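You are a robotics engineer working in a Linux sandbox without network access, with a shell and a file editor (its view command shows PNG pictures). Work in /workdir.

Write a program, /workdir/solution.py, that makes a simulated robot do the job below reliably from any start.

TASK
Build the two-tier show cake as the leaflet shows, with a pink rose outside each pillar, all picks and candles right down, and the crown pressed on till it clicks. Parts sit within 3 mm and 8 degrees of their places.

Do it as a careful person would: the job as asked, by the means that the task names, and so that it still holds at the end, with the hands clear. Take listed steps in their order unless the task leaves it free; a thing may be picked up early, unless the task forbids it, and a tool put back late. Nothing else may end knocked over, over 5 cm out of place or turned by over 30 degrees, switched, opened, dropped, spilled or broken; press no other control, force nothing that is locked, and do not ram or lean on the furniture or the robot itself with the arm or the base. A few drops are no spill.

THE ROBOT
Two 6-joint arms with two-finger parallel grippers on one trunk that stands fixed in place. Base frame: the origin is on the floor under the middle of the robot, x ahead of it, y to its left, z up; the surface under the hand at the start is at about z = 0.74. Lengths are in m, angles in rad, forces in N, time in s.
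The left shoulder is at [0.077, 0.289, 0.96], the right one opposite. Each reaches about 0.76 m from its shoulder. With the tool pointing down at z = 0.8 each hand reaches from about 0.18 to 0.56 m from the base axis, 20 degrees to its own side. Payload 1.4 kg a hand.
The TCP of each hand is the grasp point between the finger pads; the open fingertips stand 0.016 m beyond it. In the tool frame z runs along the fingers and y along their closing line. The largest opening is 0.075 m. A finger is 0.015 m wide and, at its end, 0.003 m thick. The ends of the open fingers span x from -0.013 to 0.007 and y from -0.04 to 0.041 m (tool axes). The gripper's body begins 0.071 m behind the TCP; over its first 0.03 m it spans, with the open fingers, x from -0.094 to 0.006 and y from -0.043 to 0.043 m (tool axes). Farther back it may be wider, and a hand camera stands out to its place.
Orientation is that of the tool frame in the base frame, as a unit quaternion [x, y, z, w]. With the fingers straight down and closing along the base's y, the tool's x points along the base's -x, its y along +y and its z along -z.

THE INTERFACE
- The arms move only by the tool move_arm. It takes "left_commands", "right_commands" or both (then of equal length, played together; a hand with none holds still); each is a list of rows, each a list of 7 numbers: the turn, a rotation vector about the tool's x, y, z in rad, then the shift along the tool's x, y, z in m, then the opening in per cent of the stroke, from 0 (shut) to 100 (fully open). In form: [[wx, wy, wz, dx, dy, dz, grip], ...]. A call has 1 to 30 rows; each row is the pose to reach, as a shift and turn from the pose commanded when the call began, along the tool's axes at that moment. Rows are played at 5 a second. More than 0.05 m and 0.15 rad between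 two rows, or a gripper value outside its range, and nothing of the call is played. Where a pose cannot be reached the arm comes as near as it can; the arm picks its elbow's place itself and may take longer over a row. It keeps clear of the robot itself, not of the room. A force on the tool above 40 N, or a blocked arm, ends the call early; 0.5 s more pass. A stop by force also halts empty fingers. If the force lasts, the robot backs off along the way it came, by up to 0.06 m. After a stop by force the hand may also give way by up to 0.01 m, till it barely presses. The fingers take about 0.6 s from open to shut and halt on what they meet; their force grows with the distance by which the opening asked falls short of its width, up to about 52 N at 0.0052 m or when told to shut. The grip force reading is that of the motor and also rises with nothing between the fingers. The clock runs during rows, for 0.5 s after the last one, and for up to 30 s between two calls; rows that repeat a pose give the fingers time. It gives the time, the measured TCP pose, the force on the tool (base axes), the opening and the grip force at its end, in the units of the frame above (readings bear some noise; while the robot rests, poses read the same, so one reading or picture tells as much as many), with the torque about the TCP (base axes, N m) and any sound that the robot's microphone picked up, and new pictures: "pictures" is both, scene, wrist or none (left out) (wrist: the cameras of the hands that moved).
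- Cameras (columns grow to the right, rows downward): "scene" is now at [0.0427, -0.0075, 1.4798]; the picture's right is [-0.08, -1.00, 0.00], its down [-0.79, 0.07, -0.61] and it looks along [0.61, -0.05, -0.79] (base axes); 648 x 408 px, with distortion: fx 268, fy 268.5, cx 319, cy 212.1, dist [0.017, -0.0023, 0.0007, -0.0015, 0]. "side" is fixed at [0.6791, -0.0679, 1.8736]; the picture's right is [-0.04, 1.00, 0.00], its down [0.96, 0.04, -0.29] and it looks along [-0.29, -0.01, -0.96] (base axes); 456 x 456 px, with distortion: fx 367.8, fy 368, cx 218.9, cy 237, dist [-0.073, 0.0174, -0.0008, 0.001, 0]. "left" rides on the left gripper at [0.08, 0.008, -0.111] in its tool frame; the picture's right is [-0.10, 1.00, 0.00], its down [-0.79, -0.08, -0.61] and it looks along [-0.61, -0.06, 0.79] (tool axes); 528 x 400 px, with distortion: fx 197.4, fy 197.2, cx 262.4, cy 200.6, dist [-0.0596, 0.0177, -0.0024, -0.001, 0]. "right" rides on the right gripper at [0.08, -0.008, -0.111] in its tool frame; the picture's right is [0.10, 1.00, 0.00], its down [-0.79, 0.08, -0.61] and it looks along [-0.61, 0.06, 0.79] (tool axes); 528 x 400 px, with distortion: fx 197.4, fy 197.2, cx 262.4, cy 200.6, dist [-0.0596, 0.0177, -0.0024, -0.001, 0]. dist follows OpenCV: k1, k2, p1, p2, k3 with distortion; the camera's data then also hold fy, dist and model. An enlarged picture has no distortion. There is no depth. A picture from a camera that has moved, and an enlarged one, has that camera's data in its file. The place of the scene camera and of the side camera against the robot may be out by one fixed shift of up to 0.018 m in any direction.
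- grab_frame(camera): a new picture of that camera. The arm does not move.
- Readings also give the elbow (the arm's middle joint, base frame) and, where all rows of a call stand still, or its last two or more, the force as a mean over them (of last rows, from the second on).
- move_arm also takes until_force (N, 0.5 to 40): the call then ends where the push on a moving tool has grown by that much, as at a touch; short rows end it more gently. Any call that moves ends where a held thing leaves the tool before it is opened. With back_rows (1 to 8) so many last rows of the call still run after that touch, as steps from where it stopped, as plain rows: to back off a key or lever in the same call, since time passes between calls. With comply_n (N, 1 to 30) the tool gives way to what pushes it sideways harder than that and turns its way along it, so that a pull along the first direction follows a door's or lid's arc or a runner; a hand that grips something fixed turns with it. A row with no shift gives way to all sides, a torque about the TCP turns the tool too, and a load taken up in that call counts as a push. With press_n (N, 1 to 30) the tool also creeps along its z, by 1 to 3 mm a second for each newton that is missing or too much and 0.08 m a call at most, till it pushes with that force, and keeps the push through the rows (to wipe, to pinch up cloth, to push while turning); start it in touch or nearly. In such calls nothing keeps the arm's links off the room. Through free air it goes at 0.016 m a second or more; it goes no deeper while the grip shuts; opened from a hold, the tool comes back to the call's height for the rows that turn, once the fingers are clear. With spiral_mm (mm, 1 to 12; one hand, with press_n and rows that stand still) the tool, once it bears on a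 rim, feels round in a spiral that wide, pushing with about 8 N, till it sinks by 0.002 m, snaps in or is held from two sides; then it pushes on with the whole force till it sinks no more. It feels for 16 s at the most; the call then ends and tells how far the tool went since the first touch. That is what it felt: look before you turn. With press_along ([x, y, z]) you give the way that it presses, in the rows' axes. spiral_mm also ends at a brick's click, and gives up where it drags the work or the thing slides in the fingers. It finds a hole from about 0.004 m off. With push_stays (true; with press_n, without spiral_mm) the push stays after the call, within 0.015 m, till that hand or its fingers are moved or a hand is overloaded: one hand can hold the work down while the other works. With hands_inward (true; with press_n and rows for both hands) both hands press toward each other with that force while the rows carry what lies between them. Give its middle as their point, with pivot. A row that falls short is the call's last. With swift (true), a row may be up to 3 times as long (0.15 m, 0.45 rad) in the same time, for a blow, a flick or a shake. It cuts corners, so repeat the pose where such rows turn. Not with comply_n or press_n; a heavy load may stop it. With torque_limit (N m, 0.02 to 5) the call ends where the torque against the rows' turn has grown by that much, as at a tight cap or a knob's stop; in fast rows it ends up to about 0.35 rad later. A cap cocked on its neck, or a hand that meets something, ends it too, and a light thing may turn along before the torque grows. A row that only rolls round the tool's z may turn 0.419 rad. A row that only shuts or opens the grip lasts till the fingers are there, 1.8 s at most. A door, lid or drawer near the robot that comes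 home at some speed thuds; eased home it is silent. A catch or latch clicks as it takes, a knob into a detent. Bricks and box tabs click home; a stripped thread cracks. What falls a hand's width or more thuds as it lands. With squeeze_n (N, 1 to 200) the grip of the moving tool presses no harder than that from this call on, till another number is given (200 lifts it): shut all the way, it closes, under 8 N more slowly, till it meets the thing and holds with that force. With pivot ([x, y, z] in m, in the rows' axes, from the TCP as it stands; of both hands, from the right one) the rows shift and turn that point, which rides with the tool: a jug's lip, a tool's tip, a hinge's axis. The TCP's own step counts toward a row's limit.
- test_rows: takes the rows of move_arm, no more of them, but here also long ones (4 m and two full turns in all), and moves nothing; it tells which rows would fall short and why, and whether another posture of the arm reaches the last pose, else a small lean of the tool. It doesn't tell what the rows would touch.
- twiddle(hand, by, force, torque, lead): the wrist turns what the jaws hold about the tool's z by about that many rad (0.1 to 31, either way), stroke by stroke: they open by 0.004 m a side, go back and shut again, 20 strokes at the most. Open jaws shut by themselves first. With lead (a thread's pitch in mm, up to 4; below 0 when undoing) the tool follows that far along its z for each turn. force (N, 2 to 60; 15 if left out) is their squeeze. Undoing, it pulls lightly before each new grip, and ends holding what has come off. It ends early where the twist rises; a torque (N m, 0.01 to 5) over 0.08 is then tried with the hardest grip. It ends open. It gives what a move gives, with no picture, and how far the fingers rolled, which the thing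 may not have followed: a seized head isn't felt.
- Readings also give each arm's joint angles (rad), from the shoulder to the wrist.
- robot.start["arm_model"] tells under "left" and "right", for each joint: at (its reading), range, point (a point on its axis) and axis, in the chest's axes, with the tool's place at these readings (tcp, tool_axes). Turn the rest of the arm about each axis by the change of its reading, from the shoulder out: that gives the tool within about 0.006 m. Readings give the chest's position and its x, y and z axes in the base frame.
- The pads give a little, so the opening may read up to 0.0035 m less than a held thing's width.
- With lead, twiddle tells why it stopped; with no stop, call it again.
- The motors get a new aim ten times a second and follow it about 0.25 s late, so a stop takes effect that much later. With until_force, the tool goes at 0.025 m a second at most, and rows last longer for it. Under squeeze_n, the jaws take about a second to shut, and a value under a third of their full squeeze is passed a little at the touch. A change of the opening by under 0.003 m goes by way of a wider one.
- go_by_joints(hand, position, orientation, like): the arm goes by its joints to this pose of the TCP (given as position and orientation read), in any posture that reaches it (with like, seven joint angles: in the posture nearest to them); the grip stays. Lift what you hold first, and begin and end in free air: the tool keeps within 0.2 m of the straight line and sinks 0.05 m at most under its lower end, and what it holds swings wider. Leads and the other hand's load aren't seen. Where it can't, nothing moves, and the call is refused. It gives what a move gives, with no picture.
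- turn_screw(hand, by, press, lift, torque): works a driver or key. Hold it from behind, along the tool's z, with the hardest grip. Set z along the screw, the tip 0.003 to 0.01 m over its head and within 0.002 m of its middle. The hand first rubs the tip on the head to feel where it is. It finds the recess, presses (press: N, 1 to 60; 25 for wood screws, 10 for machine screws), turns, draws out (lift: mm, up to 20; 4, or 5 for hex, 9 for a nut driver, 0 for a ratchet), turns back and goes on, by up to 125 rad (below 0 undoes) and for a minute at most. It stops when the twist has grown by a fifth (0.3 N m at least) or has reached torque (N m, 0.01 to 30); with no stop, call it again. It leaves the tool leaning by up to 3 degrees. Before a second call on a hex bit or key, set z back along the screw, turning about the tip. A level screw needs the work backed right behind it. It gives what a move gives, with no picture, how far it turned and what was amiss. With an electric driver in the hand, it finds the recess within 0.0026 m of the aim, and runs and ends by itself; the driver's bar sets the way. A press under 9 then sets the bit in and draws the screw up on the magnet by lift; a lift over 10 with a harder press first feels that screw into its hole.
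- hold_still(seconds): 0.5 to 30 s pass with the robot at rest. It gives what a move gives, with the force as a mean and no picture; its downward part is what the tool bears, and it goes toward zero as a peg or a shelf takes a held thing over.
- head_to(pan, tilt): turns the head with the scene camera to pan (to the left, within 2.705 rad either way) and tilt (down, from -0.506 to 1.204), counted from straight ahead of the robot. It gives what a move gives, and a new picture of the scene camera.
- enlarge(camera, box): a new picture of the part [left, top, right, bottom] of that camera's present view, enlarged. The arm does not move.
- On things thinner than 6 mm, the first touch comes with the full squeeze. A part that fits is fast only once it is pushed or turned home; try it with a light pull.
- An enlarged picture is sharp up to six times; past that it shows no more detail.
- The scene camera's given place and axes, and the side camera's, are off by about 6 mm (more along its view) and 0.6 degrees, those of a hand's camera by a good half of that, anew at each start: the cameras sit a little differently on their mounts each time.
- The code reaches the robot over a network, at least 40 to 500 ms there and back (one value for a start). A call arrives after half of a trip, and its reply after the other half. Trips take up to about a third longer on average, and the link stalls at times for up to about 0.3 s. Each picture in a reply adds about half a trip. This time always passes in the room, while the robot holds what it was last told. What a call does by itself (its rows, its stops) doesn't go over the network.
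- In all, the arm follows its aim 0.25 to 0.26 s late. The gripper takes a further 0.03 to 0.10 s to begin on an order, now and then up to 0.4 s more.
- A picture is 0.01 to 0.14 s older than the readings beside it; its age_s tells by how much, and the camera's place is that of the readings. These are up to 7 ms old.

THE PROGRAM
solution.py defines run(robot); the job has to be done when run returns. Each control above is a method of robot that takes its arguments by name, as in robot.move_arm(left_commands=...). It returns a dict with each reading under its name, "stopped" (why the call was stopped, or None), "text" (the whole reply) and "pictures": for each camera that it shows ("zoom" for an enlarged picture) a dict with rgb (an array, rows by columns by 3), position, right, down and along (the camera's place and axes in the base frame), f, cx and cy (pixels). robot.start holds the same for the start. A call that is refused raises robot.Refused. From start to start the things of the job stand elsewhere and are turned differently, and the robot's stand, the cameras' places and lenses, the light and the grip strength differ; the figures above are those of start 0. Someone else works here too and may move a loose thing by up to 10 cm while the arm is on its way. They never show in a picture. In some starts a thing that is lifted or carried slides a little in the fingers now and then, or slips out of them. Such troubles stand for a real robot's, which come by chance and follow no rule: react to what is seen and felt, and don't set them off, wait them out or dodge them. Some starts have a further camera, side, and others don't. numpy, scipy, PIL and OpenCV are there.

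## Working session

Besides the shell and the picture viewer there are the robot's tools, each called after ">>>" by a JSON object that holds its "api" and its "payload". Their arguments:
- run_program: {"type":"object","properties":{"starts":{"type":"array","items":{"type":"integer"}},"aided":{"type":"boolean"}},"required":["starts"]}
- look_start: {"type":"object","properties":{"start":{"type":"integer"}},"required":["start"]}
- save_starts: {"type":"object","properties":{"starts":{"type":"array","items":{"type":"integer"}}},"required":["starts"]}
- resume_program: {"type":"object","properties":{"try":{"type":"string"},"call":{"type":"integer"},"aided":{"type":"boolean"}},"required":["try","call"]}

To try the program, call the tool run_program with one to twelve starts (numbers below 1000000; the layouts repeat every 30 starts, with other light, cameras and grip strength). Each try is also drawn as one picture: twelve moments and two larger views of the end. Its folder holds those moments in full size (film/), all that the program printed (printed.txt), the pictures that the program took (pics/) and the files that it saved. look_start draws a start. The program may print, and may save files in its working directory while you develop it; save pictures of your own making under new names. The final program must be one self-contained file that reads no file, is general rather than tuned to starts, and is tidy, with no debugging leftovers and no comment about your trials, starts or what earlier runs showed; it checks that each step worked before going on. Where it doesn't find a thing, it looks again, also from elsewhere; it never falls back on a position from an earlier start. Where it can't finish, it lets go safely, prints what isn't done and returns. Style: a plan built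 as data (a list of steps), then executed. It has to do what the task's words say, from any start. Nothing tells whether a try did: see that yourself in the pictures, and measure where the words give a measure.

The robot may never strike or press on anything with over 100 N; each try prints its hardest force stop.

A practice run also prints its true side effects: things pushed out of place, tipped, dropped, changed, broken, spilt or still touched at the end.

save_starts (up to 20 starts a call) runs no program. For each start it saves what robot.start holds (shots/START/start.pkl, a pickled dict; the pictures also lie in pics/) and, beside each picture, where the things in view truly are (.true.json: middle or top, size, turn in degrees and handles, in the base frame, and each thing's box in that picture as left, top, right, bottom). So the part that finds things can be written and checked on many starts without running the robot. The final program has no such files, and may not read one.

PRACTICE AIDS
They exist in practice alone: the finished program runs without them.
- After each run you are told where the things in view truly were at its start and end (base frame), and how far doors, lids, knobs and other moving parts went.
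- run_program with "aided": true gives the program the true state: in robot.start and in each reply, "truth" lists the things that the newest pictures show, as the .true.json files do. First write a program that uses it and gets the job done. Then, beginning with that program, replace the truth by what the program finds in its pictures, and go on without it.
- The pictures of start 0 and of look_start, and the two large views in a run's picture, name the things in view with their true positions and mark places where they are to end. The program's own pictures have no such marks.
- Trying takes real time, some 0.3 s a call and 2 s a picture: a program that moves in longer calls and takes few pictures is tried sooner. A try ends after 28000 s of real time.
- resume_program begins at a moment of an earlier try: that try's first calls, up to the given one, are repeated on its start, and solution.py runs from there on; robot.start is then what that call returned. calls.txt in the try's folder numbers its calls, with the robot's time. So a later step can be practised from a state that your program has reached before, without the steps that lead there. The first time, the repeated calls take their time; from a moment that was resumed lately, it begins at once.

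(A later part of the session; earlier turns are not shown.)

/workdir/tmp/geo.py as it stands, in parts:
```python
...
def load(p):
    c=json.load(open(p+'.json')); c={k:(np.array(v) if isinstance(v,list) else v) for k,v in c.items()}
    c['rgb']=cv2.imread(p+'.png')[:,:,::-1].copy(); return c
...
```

```bash
cd /workdir; cat > dev/core.py <<'E'
import pickle
import cv2
import numpy as np
from scipy.optimize import least_squares
from scipy.spatial.transform import Rotation
np.set_printoptions(precision=4,suppress=True,linewidth=200)
LOG=[]
def dump(name='log.pkl'): pickle.dump(LOG,open(name,'wb'))
UP = np.array([0.0, 0.0, 1.0])
TABLE = 0.74
def spin(v): return cv2.Rodrigues(np.asarray(v, float).reshape(3,1))[0]
def unspin(R): return Rotation.from_matrix(R).as_rotvec()
def unit(v): return np.asarray(v, float) / np.linalg.norm(v)
def facing(yaw, lean):
    return spin(UP * yaw) @ spin([0, np.pi - lean, 0])
def ring(radius, count, start=0.0):
    a = start + np.arange(count) * 2 * np.pi / count
    return radius * np.c_[np.cos(a), np.sin(a), 0 * a]

class Chain:
    JOINTS = [0, 1, 3, 4, 5, 6]
    def __init__(self, start, hand):
        m = start["arm_model"][hand]
        chest = np.array(start["chest position"])
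        self.at, self.limits, points, axes = (np.array(m[k], float)[self.JOINTS] for k in ("at", "range", "point", "axis"))
        self.points = points + chest
        self.axes = axes / np.linalg.norm(axes, axis=1)[:, None]
        self.tcp = np.array(m["tcp"]) + chest
        self.turn = Rotation.from_matrix(np.array(m["tool_axes"]).T).as_matrix()
    def walk(self, q):
        R, t, axes, points = np.eye(3), np.zeros(3), [], []
        for axis, point, angle in zip(self.axes, self.points, q - self.at):
            axes.append(R @ axis); points.append(R @ point + t)
            r = spin(axis * angle)
            t, R = t + R @ (point - r @ point), R @ r
        return R @ self.tcp + t, R @ self.turn, np.array(axes), np.array(points)
    def pose(self, q): return self.walk(q)[:2]
    def jacobian(self, q, point=None):
        p, _, axes, points = self.walk(q)
        return np.vstack([np.cross(axes, (p if point is None else point) - points).T, axes.T])
    def solve(self, p, R, q=None, margin=-0.05):
        q = self.at.copy() if q is None else q.copy()
        w = np.array([1, 1, 1, 0.2, 0.2, 0.2])
        for _ in range(50):
            here, turn, axes, points = self.walk(q)
            e = w * np.r_[p - here, unspin(R @ turn.T)]
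            if np.linalg.norm(e) < 1e-5: return q
            J = w[:, None] * np.vstack([np.cross(axes, here - points).T, axes.T])
            step = np.linalg.solve(J.T @ J + 1e-5 * np.eye(6), J.T @ e)
            q = np.clip(q + step * min(1, 0.4 / np.abs(step).max()), self.limits[:, 0] + margin, self.limits[:, 1] - margin)
        return None
    def weight(self, q):
        p, R, axes, pts = self.walk(q)
        mass = np.array([0, 1.0, 0.9, 0.4, 0.4, 0.8])
        mid = np.array([pts[0], (pts[1] + pts[2]) / 2, (pts[2] + pts[3]) / 2, pts[4], pts[5], p + R @ [-0.044, 0, -0.09]])
        return np.array([axes[j] @ np.cross(mass[j:] @ (mid[j:] - pts[j]), -9.81 * UP) for j in range(6)])

class View:
    def __init__(self, pic, R=None, t=None):
        self.rgb = pic["rgb"]; self.f = pic["f"]; self.c = np.array([pic["cx"], pic["cy"]])
        self.R = Rotation.from_matrix(np.array([pic["right"], pic["down"], pic["along"]]).T).as_matrix() if R is None else R
        self.t = np.array(pic["position"], float) if t is None else t
        self.pic=pic
    def moved(self, x): return View(self.pic, spin(x[:3]) @ self.R, self.t + x[3:6])
    def project(self, X):
        Y = (np.asarray(X) - self.t) @ self.R
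        return Y[..., :2] / np.maximum(Y[..., 2:], 1e-3) * self.f + self.c
    def rays(self, uv):
        uv = (np.asarray(uv, float) - self.c) / self.f
        return np.concatenate([uv, np.ones(uv.shape[:-1] + (1,))], -1) @ self.R.T
    def on_level(self, uv, z):
        d = self.rays(uv)
        return self.t + d * (z - self.t[2]) / d[..., 2:]
    def discs(self, centres, radii):
        uv = self.project(centres[:, None] + radii[:, None, None] * ring(1, 12))
        nxt = np.roll(uv, -1, 1)
        cr = uv[..., 0] * nxt[..., 1] - uv[..., 1] * nxt[..., 0]
        area=cr.sum(1)+1e-9
        return ((uv + nxt) * cr[..., None]).sum(1) / (3 * area)[:, None], np.abs(area) / 2 / 0.955

def dark_spots(view):
    g = view.rgb.astype(np.float32).mean(2)
    bg = cv2.morphologyEx(cv2.GaussianBlur(g, (0, 0), 1), cv2.MORPH_CLOSE, np.ones((61, 61), np.uint8))
    n, labels, stats, mids = cv2.connectedComponentsWithStats(((g < 0.68 * bg) & (bg > 70)).astype(np.uint8))
    out = []
    for i in range(1, n):
        x, y, w, h, a = stats[i]
        if a < 12 or x == 0 or y == 0 or x + w == g.shape[1] or y + h == g.shape[0]: continue
        ys, xs = np.nonzero(labels[y:y+h, x:x+w] == i)
        if abs(a / (4 * np.pi * np.sqrt(np.linalg.det(np.cov(xs, ys) + np.eye(2) / 12))) - 1) < 0.03:
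            out.append([*mids[i], a])
    return np.array(out).reshape(-1, 3)
LOWER_HOLES = np.vstack([ring(0.042, 3), ring(0.085, 9)])
LOWER_RADII = np.r_[[0.0059] * 3, [0.0044] * 9]
def locate(view, P, rad, prior=(0.05,0.01), tries=30):
    B = dark_spots(view); best=None; rng=np.random.default_rng(0)
    if len(B)<3: return None
    for k in range(tries):
        x=np.r_[rng.normal(0,prior[0]*.6,3),rng.normal(0,prior[1]*.6,3)]*(k>0)
        for th in [60,30,10,3]:
            uv,ar=view.moved(x).discs(P,rad)
            D=np.linalg.norm(uv[:,None]-B[None,:,:2],axis=2);j=D.argmin(1)
            ok=(D.min(1)<th)&(D.argmin(0)[j]==np.arange(len(P)))&(np.abs(np.log(ar/B[j,2]))<0.7)
            if ok.sum()<3: break
            s=least_squares(lambda x:np.r_[(view.moved(x).discs(P[ok],rad[ok])[0]-B[j[ok],:2]).ravel(),0.15*x[:3]/prior[0],0.15*x[3:]/prior[1]],x,method='lm');x=s.x
        else:
            rms=np.sqrt(np.mean(s.fun[:-6]**2));sc=ok.sum()-rms
            if best is None or sc>best[0]: best=(sc,x,int(ok.sum()),rms)
            if ok.sum()>=min(7,len(B)) and rms<0.5: break
    return best

class Arm:
    def __init__(self, robot, hand):
        self.robot, self.hand = robot, hand
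        self.chain = Chain(robot.start, hand)
        self.side = 1 if hand == "left" else -1
        self.read(robot.start)
        self.aim = self.q.copy()
        self.grip = 100 if self.width>0.07 else 0
        self.lens = robot.start["pictures"].get(hand)
        r = unit([-0.1 * self.side, 1, 0]); 
        st=pickle.load(open('/dev/null','rb')) if False else None
        if self.lens is not None:
            cam = View(self.lens)
            self.cam_R, self.cam_t = self.R.T @ cam.R, self.R.T @ (cam.t - self.p)
        self.cam_shift = np.zeros(3)
        self.flaws = np.zeros(13)
    def read(self, r):
        h = self.hand; self.r = r
        self.p = np.array(r[h + "_position"]); self.R = Rotation.from_quat(r[h + "_orientation"]).as_matrix()
        self.q = self.chain.solve(self.p, self.R, np.array(r[h + "_joint angles"])[Chain.JOINTS])
        self.width = r[h + "_gripper_width"]; self.force = np.array(r[h + "_ft_force"])
    def bend(self, q, flaws=None):
        f = self.flaws if flaws is None else flaws
        return f[:6] + np.r_[0, f[6:10], 0] * self.chain.weight(q)
    def true(self, q=None):
        q = self.q if q is None else q
        return self.chain.pose(q + self.bend(q))
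    def camera(self, q, flaws=None):
        f = self.flaws if flaws is None else flaws
        p, R = self.chain.pose(q + self.bend(q, f))
        return R @ spin(f[10:13]) @ self.cam_R, p + R @ (self.cam_t + self.cam_shift)
    def joints_for(self, p, R):
        q = self.chain.solve(p, R, self.q)
        return q - self.bend(q - self.bend(q))
    def azimuth(self, p):
        d = p - self.chain.points[0]
        return np.arctan2(d[1], d[0])
    def play(self, qs, grip=None, quiet=False, **kw):
        self.grip = self.grip if grip is None else grip
        p0, R0 = self.chain.pose(self.aim)
        rows = []
        for q in qs:
            p, R = self.chain.pose(q)
            rows.append([*map(float, unspin(R0.T @ R)), *map(float, R0.T @ (p - p0)), float(self.grip)])
        self.read(self.robot.move_arm(**{self.hand + "_commands": rows}, **kw))
        self.aim = qs[-1].copy()
        r=self.r
        extra=[l for l in r['text'].split('\n') if not l.startswith(('left_','right_','chest','head','time','left joints','right joints'))]
        p,R=self.chain.pose(self.aim)
        LOG.append(dict(tag='move',hand=self.hand,aim=self.aim.copy(),q=self.q.copy(),r={k:v for k,v in r.items() if k not in('pictures','truth')}))
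        if not quiet: print(self.hand,'t',r['time'],'true',self.true()[0],'err',((self.p-p)*1e3).round(1),'dq',((self.q-self.aim)*1e3).round(1),'F',self.force,'w',self.width,r[self.hand+'_finger_force'],extra)
        if r['stopped'] or 'out of reach' in r['text']: self.aim=self.q.copy()
    def line(self, q, step=0.03):
        (p0, R0), (p1, R1) = self.chain.pose(self.aim), self.chain.pose(q)
        w = unspin(R1 @ R0.T)
        n = int(max(1, np.ceil(np.linalg.norm(p1 - p0) / step), np.ceil(np.linalg.norm(w) / 0.11)))
        qs=[]
        for k in range(1,n+1):
            qq=self.chain.solve(p0+(p1-p0)*k/n, spin(w*k/n)@R0, qs[-1] if qs else self.aim)
            qs.append(qq if qq is not None else self.aim+(q-self.aim)*k/n)
        return qs
    def go(self, p, R=None, grip=None, step=0.03, settle=False, hold=0, **kw):
        R = self.goal[1] if R is None else R
        self.goal = (np.array(p, float), R)
        q = self.joints_for(*self.goal)
        qs = self.line(q, step)
        if settle:
            a=np.array([0.004,0.010,-0.008,0.012,0.02,0.02])
            qs += [q + a * (-0.72) ** k for k in range(7)] + [q]
        self.play(qs + [q] * hold, grip, **kw)
    def look(self, tag, box=None, points=None, pad=10):
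        if points is not None:
            R, t = self.camera(self.q)
            uv = View(self.lens, R, t).project(np.array(points))
            box = np.r_[uv.min(0) - pad, uv.max(0) + pad]
        H, W = self.lens["rgb"].shape[:2]
        box = [int(v) for v in np.clip(box, 0, [W, H, W, H])]
        r = self.robot.enlarge(camera=self.hand, box=box); pic=r["pictures"]["zoom"]
        raw = View(pic); R = raw.R @ self.cam_R.T
        q = self.chain.solve(raw.t - R @ self.cam_t, R, self.q)
        view = View(pic, *self.camera(q)); view.q = q
        LOG.append(dict(tag=tag,hand=self.hand,pic=pic,R=view.R,t=view.t,q=q,tool=self.true(q),truth=r.get('truth'),width=self.width))
        return view

def fingertips(views):
    g=np.max([v.rgb.astype(np.float32).mean(2) for v in views],0)
    return g
TIP=np.array([0.005,0.0012,0.016])
def find_tips(arm, view):
    g=cv2.GaussianBlur(view.rgb.astype(np.float32).mean(2),(0,0),0.7)
    local=View(view.pic,arm.cam_R,arm.cam_t)
    dark,bright=np.percentile(g,3),np.percentile(g,60)
    m=(g<(dark+bright)/2).astype(np.uint8)
    n,l,st,ce=cv2.connectedComponentsWithStats(m)
    tips=[]
    for i in range(1,n):
        if st[i,1]+st[i,3]==g.shape[0] and st[i,4]>2000:
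            ys,xs=np.nonzero(l==i);top=ys.min();sel=ys<top+0.0012*view.f/0.148
            tips.append([xs[sel].mean(),top-0.5])
    tips=np.array(sorted(tips));assert len(tips)==2,tips
    X=np.array([TIP*[1,-1,1]-[0,arm.width/2,0],TIP+[0,arm.width/2,0]])
    s=least_squares(lambda x:(View(view.pic,arm.cam_R,arm.cam_t+x).project(X)-tips).ravel(),np.zeros(3))
    print('tips',tips.ravel(),'shift',s.x*1e3,s.fun)
    return s.x
def calibrate(arm, centre, yaw):
    obs=[]
    P=LOWER_HOLES@spin(UP*yaw).T+centre
    az=arm.azimuth(centre);out=np.array([np.cos(az),np.sin(az),0])
    for k,(back,up,dy,lean) in enumerate([(0.04,0.11,0,35),(0.085,0.05,0,15),(0.085,0.06,0.6,18),(0.085,0.06,-0.6,18),(0.0,0.07,0,45)]):
        arm.go(centre-back*out+up*UP,facing(az+dy,np.radians(lean)),hold=2)
        v=arm.look('cal',points=centre+ring(0.1,12))
        b=locate(v,P,LOWER_RADII);print(b)
        t=v.moved(b[1]);obs.append((v.q,t.R,t.t))
        if k==1:
            arm.cam_shift=find_tips(arm,arm.look('tips',box=[192,140,332,246]))
    sig=np.r_[[0.02]*6,[0.001]*4,[0.005]*3,0.003,0.003,0.02,[0.0026]*len(obs)]
    mean=np.zeros(len(sig));mean[6:9]=0.0007
    def f(z):
        G=spin(UP*z[15]);res=[]
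        for k,(q,R,t) in enumerate(obs):
            Rm,tm=arm.camera(q+np.eye(6)[0]*z[16+k],z[:13])
            res+=[unspin(Rm@(G@R).T)/0.001,(tm-(G@(t-centre)+centre+[z[13],z[14],0]))/0.0003]
        return np.r_[np.ravel(res),(z-mean)/sig]
    s=least_squares(f,mean.copy(),x_scale=sig);arm.flaws=s.x[:13]
    print('flaws',np.degrees(s.x[:6]),s.x[6:10]*1e3,np.degrees(s.x[10:13]),'cake',s.x[13:16],'lash',np.degrees(s.x[16:]),'res',s.fun[:6*len(obs)].round(1))
    return centre+[s.x[13],s.x[14],0],yaw+s.x[15]
def truth(robot,name): return [t for t in robot.start['truth'] if name in t['name']]
def show_truth(arm,name,k):
    t=[t for t in arm.robot.grab_frame(camera='side')['truth'] if name in t['name']]
    print('TRUTH',[(x['centre'],x['tilt'],x['foot_top_z']) for x in t])
E
cat > dev/e5.py <<'E'
def run(robot):
    L=Arm(robot,'left');R=Arm(robot,'right')
    tr=truth(robot,'lower')[0];c=np.array([*tr['centre'][:2],0.806]);yaw=np.radians(tr['yaw']+90)
    R.go([0.22,-0.33,0.98],facing(0,0))
    c1,y1=calibrate(L,c,yaw)
    H=LOWER_HOLES@spin(UP*y1).T+c1
    for name,k,zg,hole,lean,op in [('pillar',2,0.815,0,35,55),('yellow',5,0.788,11,35,65),('yellow',3,0.788,10,35,65)]:
        t=np.array([*truth(robot,name)[k]['centre'][:2],zg]);lean=np.radians(lean)
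        L.go(L.goal[0]+UP*0.06)
        L.go(t+UP*0.09,facing(L.azimuth(t),lean),grip=op)
        L.go(t+UP*0.045,settle=True);L.look('above',points=[t+UP*.02,t-UP*.04],pad=25)
        L.go(t,step=0.015,settle=True);L.look('at',box=[218,130,306,230])
        L.go(t,grip=0,hold=5,squeeze_n=20);L.look('closed',box=[218,130,306,230])
        L.go(t+UP*0.05,step=0.01,settle=True);L.look('lifted',box=[218,115,306,215]);show_truth(L,name,k)
        h=H[hole]+UP*(zg-0.748)
        L.go(t+UP*0.12)
        L.go(h+UP*0.07,facing(L.azimuth(h),lean))
        L.go(h+UP*0.006,settle=True);L.look('hover',box=[218,100,306,200]);show_truth(L,name,k)
        for d in (0.006,0.014,0.022,0.032):
            L.go(h-UP*d,step=0.004,hold=1);L.look('in',box=[218,115,306,215])
        show_truth(L,name,k)
        L.go(h-UP*0.026);L.go(L.goal[0],grip=op,hold=4);L.look('released',box=[218,115,306,215]);show_truth(L,name,k)
        L.go(h+UP*0.02,step=0.015)
        dump()
E
cat dev/core.py dev/e5.py > solution.py
```

```text
(no output)
```

>>> {"api": "run_program", "payload": {"starts": [0], "aided": true}}

```text
start 0: the program crashed; ended at 69 s after 54 calls; force stops 0; side effects: cake yellow rose is still touched; picture: runs/008_start0/film.png
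truly, at the start (base frame, m): lower cake tier middle [0.486, -0.009, 0.773], turned -91.0 degrees; pink sugar rose middle [0.358, 0.32, 0.774], turned -82.0 degrees; yellow sugar rose middle [0.367, 0.262, 0.774], turned -82.0 degrees; yellow sugar rose middle [0.375, 0.205, 0.774], turned -82.0 degrees; pink sugar rose middle [0.416, 0.328, 0.774], turned -82.0 degrees; yellow sugar rose middle [0.424, 0.27, 0.774], turned -82.0 degrees; yellow sugar rose middle [0.432, 0.213, 0.774], turned -82.0 degrees; pink sugar rose middle [0.473, 0.336, 0.774], turned -82.0 degrees; yellow sugar rose middle [0.481, 0.279, 0.774], turned -82.0 degrees; yellow sugar rose middle [0.49, 0.221, 0.774], turned -82.0 degrees; cake pillar middle [0.531, 0.344, 0.785], turned -82.0 degrees; cake pillar middle [0.539, 0.287, 0.785], turned -82.0 degrees; cake pillar middle [0.547, 0.229, 0.785], turned -82.0 degrees; upper cake tier middle [0.51, -0.355, 0.804], turned -100.0 degrees; blue cake candle middle [0.364, -0.263, 0.778], turned -100.0 degrees; blue cake candle middle [0.357, -0.307, 0.778], turned -100.0 degrees
truly, at the end (base frame, m): lower cake tier middle [0.486, -0.009, 0.773], turned -91.0 degrees; pink sugar rose middle [0.358, 0.32, 0.774], turned -82.0 degrees; yellow sugar rose middle [0.367, 0.262, 0.774], turned -82.0 degrees; yellow sugar rose middle [0.375, 0.205, 0.774], turned -82.0 degrees; pink sugar rose middle [0.416, 0.328, 0.774], turned -82.0 degrees; yellow sugar rose middle [0.424, 0.27, 0.774], turned -82.0 degrees; yellow sugar rose middle [0.432, 0.213, 0.774], turned -82.0 degrees; pink sugar rose middle [0.473, 0.336, 0.774], turned -82.0 degrees; yellow sugar rose middle [0.481, 0.279, 0.774], turned -82.0 degrees; yellow sugar rose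 middle [0.484, 0.221, 0.886], turned -82.0 degrees; cake pillar middle [0.531, 0.344, 0.785], turned -82.0 degrees; cake pillar middle [0.539, 0.287, 0.785], turned -82.0 degrees; cake pillar middle [0.528, -0.009, 0.815], turned -108.0 degrees; upper cake tier middle [0.51, -0.355, 0.804], turned -100.0 degrees; blue cake candle middle [0.364, -0.263, 0.778], turned -100.0 degrees; blue cake candle middle [0.357, -0.307, 0.778], turned -100.0 degrees
748, 0.822]), ([0.528, -0.009, 0.815], 0, [0.778, 0.852])]
left t 51.0 true [ 0.5242 -0.0102  0.887 ] err [-2.  -0.9 -6.1] dq [ 2.9  6.9  8.6 -6.6 -1.2  0.3] F [-1.4  1.9 -2.6] w 0.0412 0.1 []
left t 52.0 true [ 0.5256 -0.0099  0.9488] err [-0.6 -0.6 -4.2] dq [ 0.6  2.3 10.9 -8.7 -2.6  0.5] F [-4.6  4.2 -2.9] w 0.0412 0.1 []
left t 54.5 true [0.4896 0.2197 0.8757] err [-0.4 -1.4 -2.3] dq [ 6.5  6.3 -0.9 -0.2 10.   3.9] F [ 3.2 -0.9  0. ] w 0.0485 0.1 []
left t 57.1 true [0.4903 0.2201 0.8325] err [ 0.2 -0.9 -0.5] dq [ 1.9  1.3  2.  -5.9  0.3  2.1] F [ 0.  -0.4 -0.1] w 0.0485 0.1 []
left t 60.3 true [0.4933 0.22   0.7933] err [ 3.3 -1.1  5.4] dq [  1.3 -10.8   0.2  -8.    0.5  -1.5] F [0.2 0.5 1.7] w 0.0485 0.0 []
left t 63.3 true [0.4933 0.2198 0.7932] err [ 3.3 -1.3  5.4] dq [  2.7 -10.6  -0.2  -7.6   3.3  -1.1] F [-0.1  0.4  1.4] w 0.0268 20.8 []
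left t 66.9 true [0.4888 0.2206 0.8368] err [-1.2 -0.3 -1.3] dq [ 1.4  3.  -2.3  7.   0.3 -0.1] F [-1.   0.3 -0.4] w 0.0268 19.9 []
TRUTH [([0.367, 0.262, 0.774], 0, [0.748, 0.8]), ([0.375, 0.205, 0.774], 0, [0.748, 0.8]), ([0.424, 0.27, 0.774], 0, [0.748, 0.8]), ([0.432, 0.213, 0.774], 0, [0.748, 0.8]), ([0.481, 0.279, 0.774], 0, [0.748, 0.8]), ([0.484, 0.221, 0.818], 1, [0.792, 0.844])]
left t 68.5 true [0.489  0.2202 0.9041] err [-0.9 -0.8 -4. ] dq [ 2.2  9.4 -0.9  2.7 -0.  -1.1] F [ 0.9  0.2 -2.2] w 0.0268 20.2 []
Traceback (most recent call last):
  File "solution.py", line 258, in run
    L.go(h+UP*0.07,facing(L.azimuth(h),lean))
    ~~~~^^^^^^^^^^^^^^^^^^^^^^^^^^^^^^^^^^^^^
  File "solution.py", line 176, in go
    q = self.joints_for(*self.goal)
  File "solution.py", line 145, in joints_for
    return q - self.bend(q - self.bend(q))
                             ~~~~~~~~~^^^
  File "solution.py", line 135, in bend
    return f[:6] + np.r_[0, f[6:10], 0] * self.chain.weight(q)
                                          ~~~~~~~~~~~~~~~~~^^^
  File "solution.py", line 53, in weight
    p, R, axes, pts = self.walk(q)
                      ~~~~~~~~~^^^
  File "solution.py", line 32, in walk
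    for axis, point, angle in zip(self.axes, self.points, q - self.at):
                                                          ~~^~~~~~~~~
TypeError: unsupported operand type(s) for -: 'NoneType' and 'float'
```

```bash
cd /workdir; cut -c1-400 runs/008_start0/printed.txt
```

```text
right t 2.3 true [ 0.2206 -0.332   0.9791] err [ 0.6 -2.  -0.9] dq [-1.6  2.1  2.1 -5.6  9.9  0.4] F [-2.9  1.1 -2.1] w 0.0749 0.1 []
left t 4.9 true [0.4542 0.0152 0.9167] err [0.6 0.7 0.7] dq [-0.9 -3.1  3.3 -3.8  3.5  2.7] F [ 0.1 -0.4  0.1] w 0.0753 0.0 []
(np.float64(11.939956232374517), array([ 0.0032,  0.0306, -0.0238,  0.0007,  0.0099, -0.0021]), 12, np.float64(0.0600437676254839))
left t 7.0 true [0.4177 0.0407 0.8587] err [ 0.5 -0.2  2.7] dq [ -0.9 -13.   11.5 -11.5  -1.6   0.7] F [ 0.  -1.1  0.3] w 0.0753 0.1 []
(np.float64(8.922946462987875), array([-0.0064,  0.0357, -0.0142,  0.0016,  0.0091,  0.0001]), 9, np.float64(0.07705353701212406))
tips [ 65.8875 156.5    456.6364 122.5   ] shift [0.3874 1.2984 0.4347] [-0.0555 -0.6633  0.0537  0.642 ]
left t 9.6 true [0.4169 0.0416 0.8636] err [-0.3  0.7 -2.4] dq [-1.4  9.  -5.8  6.2 -2.2 -3. ] F [ 1.1  0.1 -0.9] w 0.0753 0.0 []
(np.float64(10.937504401486613), array([-0.005 ,  0.0392, -0.0121,  0.0001,  0.008 ,  0.0017]), 11, np.float64(0.06249559851338596))
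left t 13.1 true [0.4171 0.0399 0.8676] err [-0.1 -1.   1.6] dq [ 3.6 -3.8  0.1 -1.5  5.6  7.2] F [-0.5  0.9 -0.1] w 0.0753 0.1 []
(np.float64(10.906832835026103), array([-0.0088,  0.0336, -0.0152,  0.0014,  0.0072, -0.0019]), 11, np.float64(0.09316716497389771))
left t 15.8 true [ 0.4854 -0.0088  0.875 ] err [-0.6  0.2 -1. ] dq [-0.5  3.4 -6.1 10.8 -2.6 -0.2] F [-0.8 -1.   0.1] w 0.0753 0.1 []
(np.float64(7.930331659609273), array([ 0.0072,  0.029 , -0.028 ,  0.0011,  0.0101, -0.0024]), 8, np.float64(0.06966834039072714))
flaws [-0.9215 -0.5784  0.1571  0.9167 -1.8329 -0.9329] [0.629  1.8712 1.1202 0.0527] [ 0.0465 -0.0094  0.1795] cake [-0.0018  0.0002  0.0044] lash [ 0.0544 -0.0165 -0.0319  0.001  -0.0225] res [-0.5  0.9 -0.   1.4 -0.7  0.2 -0.4  0.7 -1.   0.2  0.9 -1.1 -0.1 -0.2 -2.   0.4  1.9  0.3 -0.3  0.5  0.2 -0.2 -0.1 -0.6  0.4 -0.7  3.4 -1.9 -1.9  1.5]
left t 17.8 true [ 0.4871 -0.0082  0.9307] err [ 1.1  0.8 -5.4] dq [ -5.6  12.4  -2.6  -0.  -10.8  -3.1] F [ 3.7 -0.8  0.3] w 0.0753 0.0 []
left t 20.2 true [0.5467 0.2283 0.906 ] err [-0.3 -0.7  1.1] dq [ 1.5 -5.   5.2 -4.7 -0.3 -1.5] F [-5.9  0.  -1.3] w 0.0412 0.1 []
left t 22.9 true [0.5477 0.2283 0.8609] err [ 0.7 -0.8  1. ] dq [ 1.3 -1.6  0.7 -3.9 -0.4 -1.7] F [-0.6 -0.3  0.8] w 0.0412 0.0 []
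left t 26.1 true [0.5466 0.2279 0.8143] err [-0.4 -1.1 -0.7] dq [ 2.5  0.3  3.3 -4.7  0.6  1.5] F [-1.2  0.8  0.6] w 0.0412 0.0 []
left t 29.1 true [0.5465 0.2281 0.8145] err [-0.5 -0.9 -0.5] dq [ 2.8  0.5  1.  -0.5  2.5  1.2] F [-0.3 -0.5  0.6] w 0.0206 16.3 []
left t 32.6 true [0.545  0.2286 0.8615] err [-2.  -0.4 -3.6] dq [ 0.9  3.3  6.5 -2.  -1.5 -1.1] F [-0.9  0.5 -0.3] w 0.0206 16.3 []
TRUTH [([0.531, 0.344, 0.785], 0, [0.748, 0.822]), ([0.539, 0.287, 0.785], 0, [0.748, 0.822]), ([0.545, 0.228, 0.833], 2, [0.795, 0.87])]
left t 34.2 true [0.5454 0.2289 0.9293] err [-1.6 -0.1 -5.9] dq [ 0.1  9.1  3.6  1.8 -2.5 -1.5] F [-1.2 -0.3 -1.8] w 0.0206 16.6 []
left t 36.6 true [ 0.526  -0.0091  0.9442] err [-0.2  0.3  1.2] dq [ 0.8 -2.3 -0.3  1.8  3.8  1.8] F [-6.5  6.1 -3.4] w 0.0206 16.2 []
left t 39.5 true [ 0.525  -0.0088  0.8776] err [-1.2  0.6 -1.5] dq [ 0.5  1.8 -0.4  5.8  1.   1.2] F [ 0.6  0.5 -0.4] w 0.0206 16.9 []
TRUTH [([0.531, 0.344, 0.785], 0, [0.748, 0.822]), ([0.539, 0.287, 0.785], 0, [0.748, 0.822]), ([0.524, -0.006, 0.847], 2, [0.81, 0.885])]
left t 41.4 true [ 0.5258 -0.0095  0.8713] err [-0.4 -0.2  4.4] dq [ 1.3 -8.5 -1.   5.8  2.2  0.2] F [-1.  -0.3  0.1] w 0.0206 16.5 []
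left t 43.0 true [ 0.5278 -0.0105  0.8652] err [ 1.5 -1.1  6.3] dq [ 0.3 -9.1 -3.7 -0.2  0.6  1. ] F [ 0.6 -0.3  0.4] w 0.0206 16.6 []
left t 44.6 true [ 0.5279 -0.0115  0.8569] err [ 1.7 -2.2  6.1] dq [ 1.2 -6.6 -6.9 -0.1 -0.6  2.3] F [-0.2 -0.5  0.2] w 0.0206 16.7 []
left t 46.2 true [ 0.5281 -0.0116  0.8473] err [ 1.8 -2.3  6.4] dq [ 1.1 -6.9 -7.8  1.1 -0.6  2.2] F [-0.2 -0.1 -0.3] w 0.0206 16.2 []
TRUTH [([0.531, 0.344, 0.785], 0, [0.748, 0.822]), ([0.539, 0.287, 0.785], 0, [0.748, 0.822]), ([0.527, -0.009, 0.817], 2, [0.779, 0.854])]
left t 47.4 true [ 0.5281 -0.0117  0.8483] err [ 1.8 -2.4  1.4] dq [  1.3  -0.3   1.  -14.3  -0.5   2.4] F [ 2.4 -2.1  1. ] w 0.0206 16.4 []
left t 49.2 true [ 0.5272 -0.0109  0.8471] err [ 0.9 -1.6  0.2] dq [  1.2  -0.    3.2 -11.8  -0.4   0.9] F [-0.5 -0.2 -0.5] w 0.0412 0.1 []
TRUTH [([0.531, 0.344, 0.785], 0, [0.748, 0.822]), ([0.539, 0.287, 0.785], 0, [0.748, 0.822]), ([0.528, -0.009, 0.815], 0, [0.778, 0.852])]
left t 51.0 true [ 0.5242 -0.0102  0.887 ] err [-2.  -0.9 -6.1] dq [ 2.9  6.9  8.6 -6.6 -1.2  0.3] F [-1.4  1.9 -2.6] w 0.0412 0.1 []
left t 52.0 true [ 0.5256 -0.0099  0.9488] err [-0.6 -0.6 -4.2] dq [ 0.6  2.3 10.9 -8.7 -2.6  0.5] F [-4.6  4.2 -2.9] w 0.0412 0.1 []
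left t 54.5 true [0.4896 0.2197 0.8757] err [-0.4 -1.4 -2.3] dq [ 6.5  6.3 -0.9 -0.2 10.   3.9] F [ 3.2 -0.9  0. ] w 0.0485 0.1 []
left t 57.1 true [0.4903 0.2201 0.8325] err [ 0.2 -0.9 -0.5] dq [ 1.9  1.3  2.  -5.9  0.3  2.1] F [ 0.  -0.4 -0.1] w 0.0485 0.1 []
left t 60.3 true [0.4933 0.22   0.7933] err [ 3.3 -1.1  5.4] dq [  1.3 -10.8   0.2  -8.    0.5  -1.5] F [0.2 0.5 1.7] w 0.0485 0.0 []
left t 63.3 true [0.4933 0.2198 0.7932] err [ 3.3 -1.3  5.4] dq [  2.7 -10.6  -0.2  -7.6   3.3  -1.1] F [-0.1  0.4  1.4] w 0.0268 20.8 []
left t 66.9 true [0.4888 0.2206 0.8368] err [-1.2 -0.3 -1.3] dq [ 1.4  3.  -2.3  7.   0.3 -0.1] F [-1.   0.3 -0.4] w 0.0268 19.9 []
TRUTH [([0.367, 0.262, 0.774], 0, [0.748, 0.8]), ([0.375, 0.205, 0.774], 0, [0.748, 0.8]), ([0.424, 0.27, 0.774], 0, [0.748, 0.8]), ([0.432, 0.213, 0.774], 0, [0.748, 0.8]), ([0.481, 0.279, 0.774], 0, [0.748, 0.8]), ([0.484, 0.221, 0.818], 1, [0.792, 0.844])]
left t 68.5 true [0.489  0.2202 0.9041] err [-0.9 -0.8 -4. ] dq [ 2.2  9.4 -0.9  2.7 -0.  -1.1] F [ 0.9  0.2 -2.2] w 0.0268 20.2 []
Traceback (most recent call last):
  File "solution.py", line 258, in run
    L.go(h+UP*0.07,facing(L.azimuth(h),lean))
    ~~~~^^^^^^^^^^^^^^^^^^^^^^^^^^^^^^^^^^^^^
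  File "solution.py", line 176, in go
    q = self.joints_for(*self.goal)
  File "solution.py", line 145, in joints_for
    return q - self.bend(q - self.bend(q))
                             ~~~~~~~~~^^^
  File "solution.py", line 135, in bend
    return f[:6] + np.r_[0, f[6:10], 0] * self.chain.weight(q)
                                          ~~~~~~~~~~~~~~~~~^^^
  File "solution.py", line 53, in weight
    p, R, axes, pts = self.walk(q)
                      ~~~~~~~~~^^^
  File "solution.py", line 32, in walk
    for axis, point, angle in zip(self.axes, self.points, q - self.at):
                                                          ~~^~~~~~~~~
TypeError: unsupported operand type(s) for -: 'NoneType' and 'float'
```

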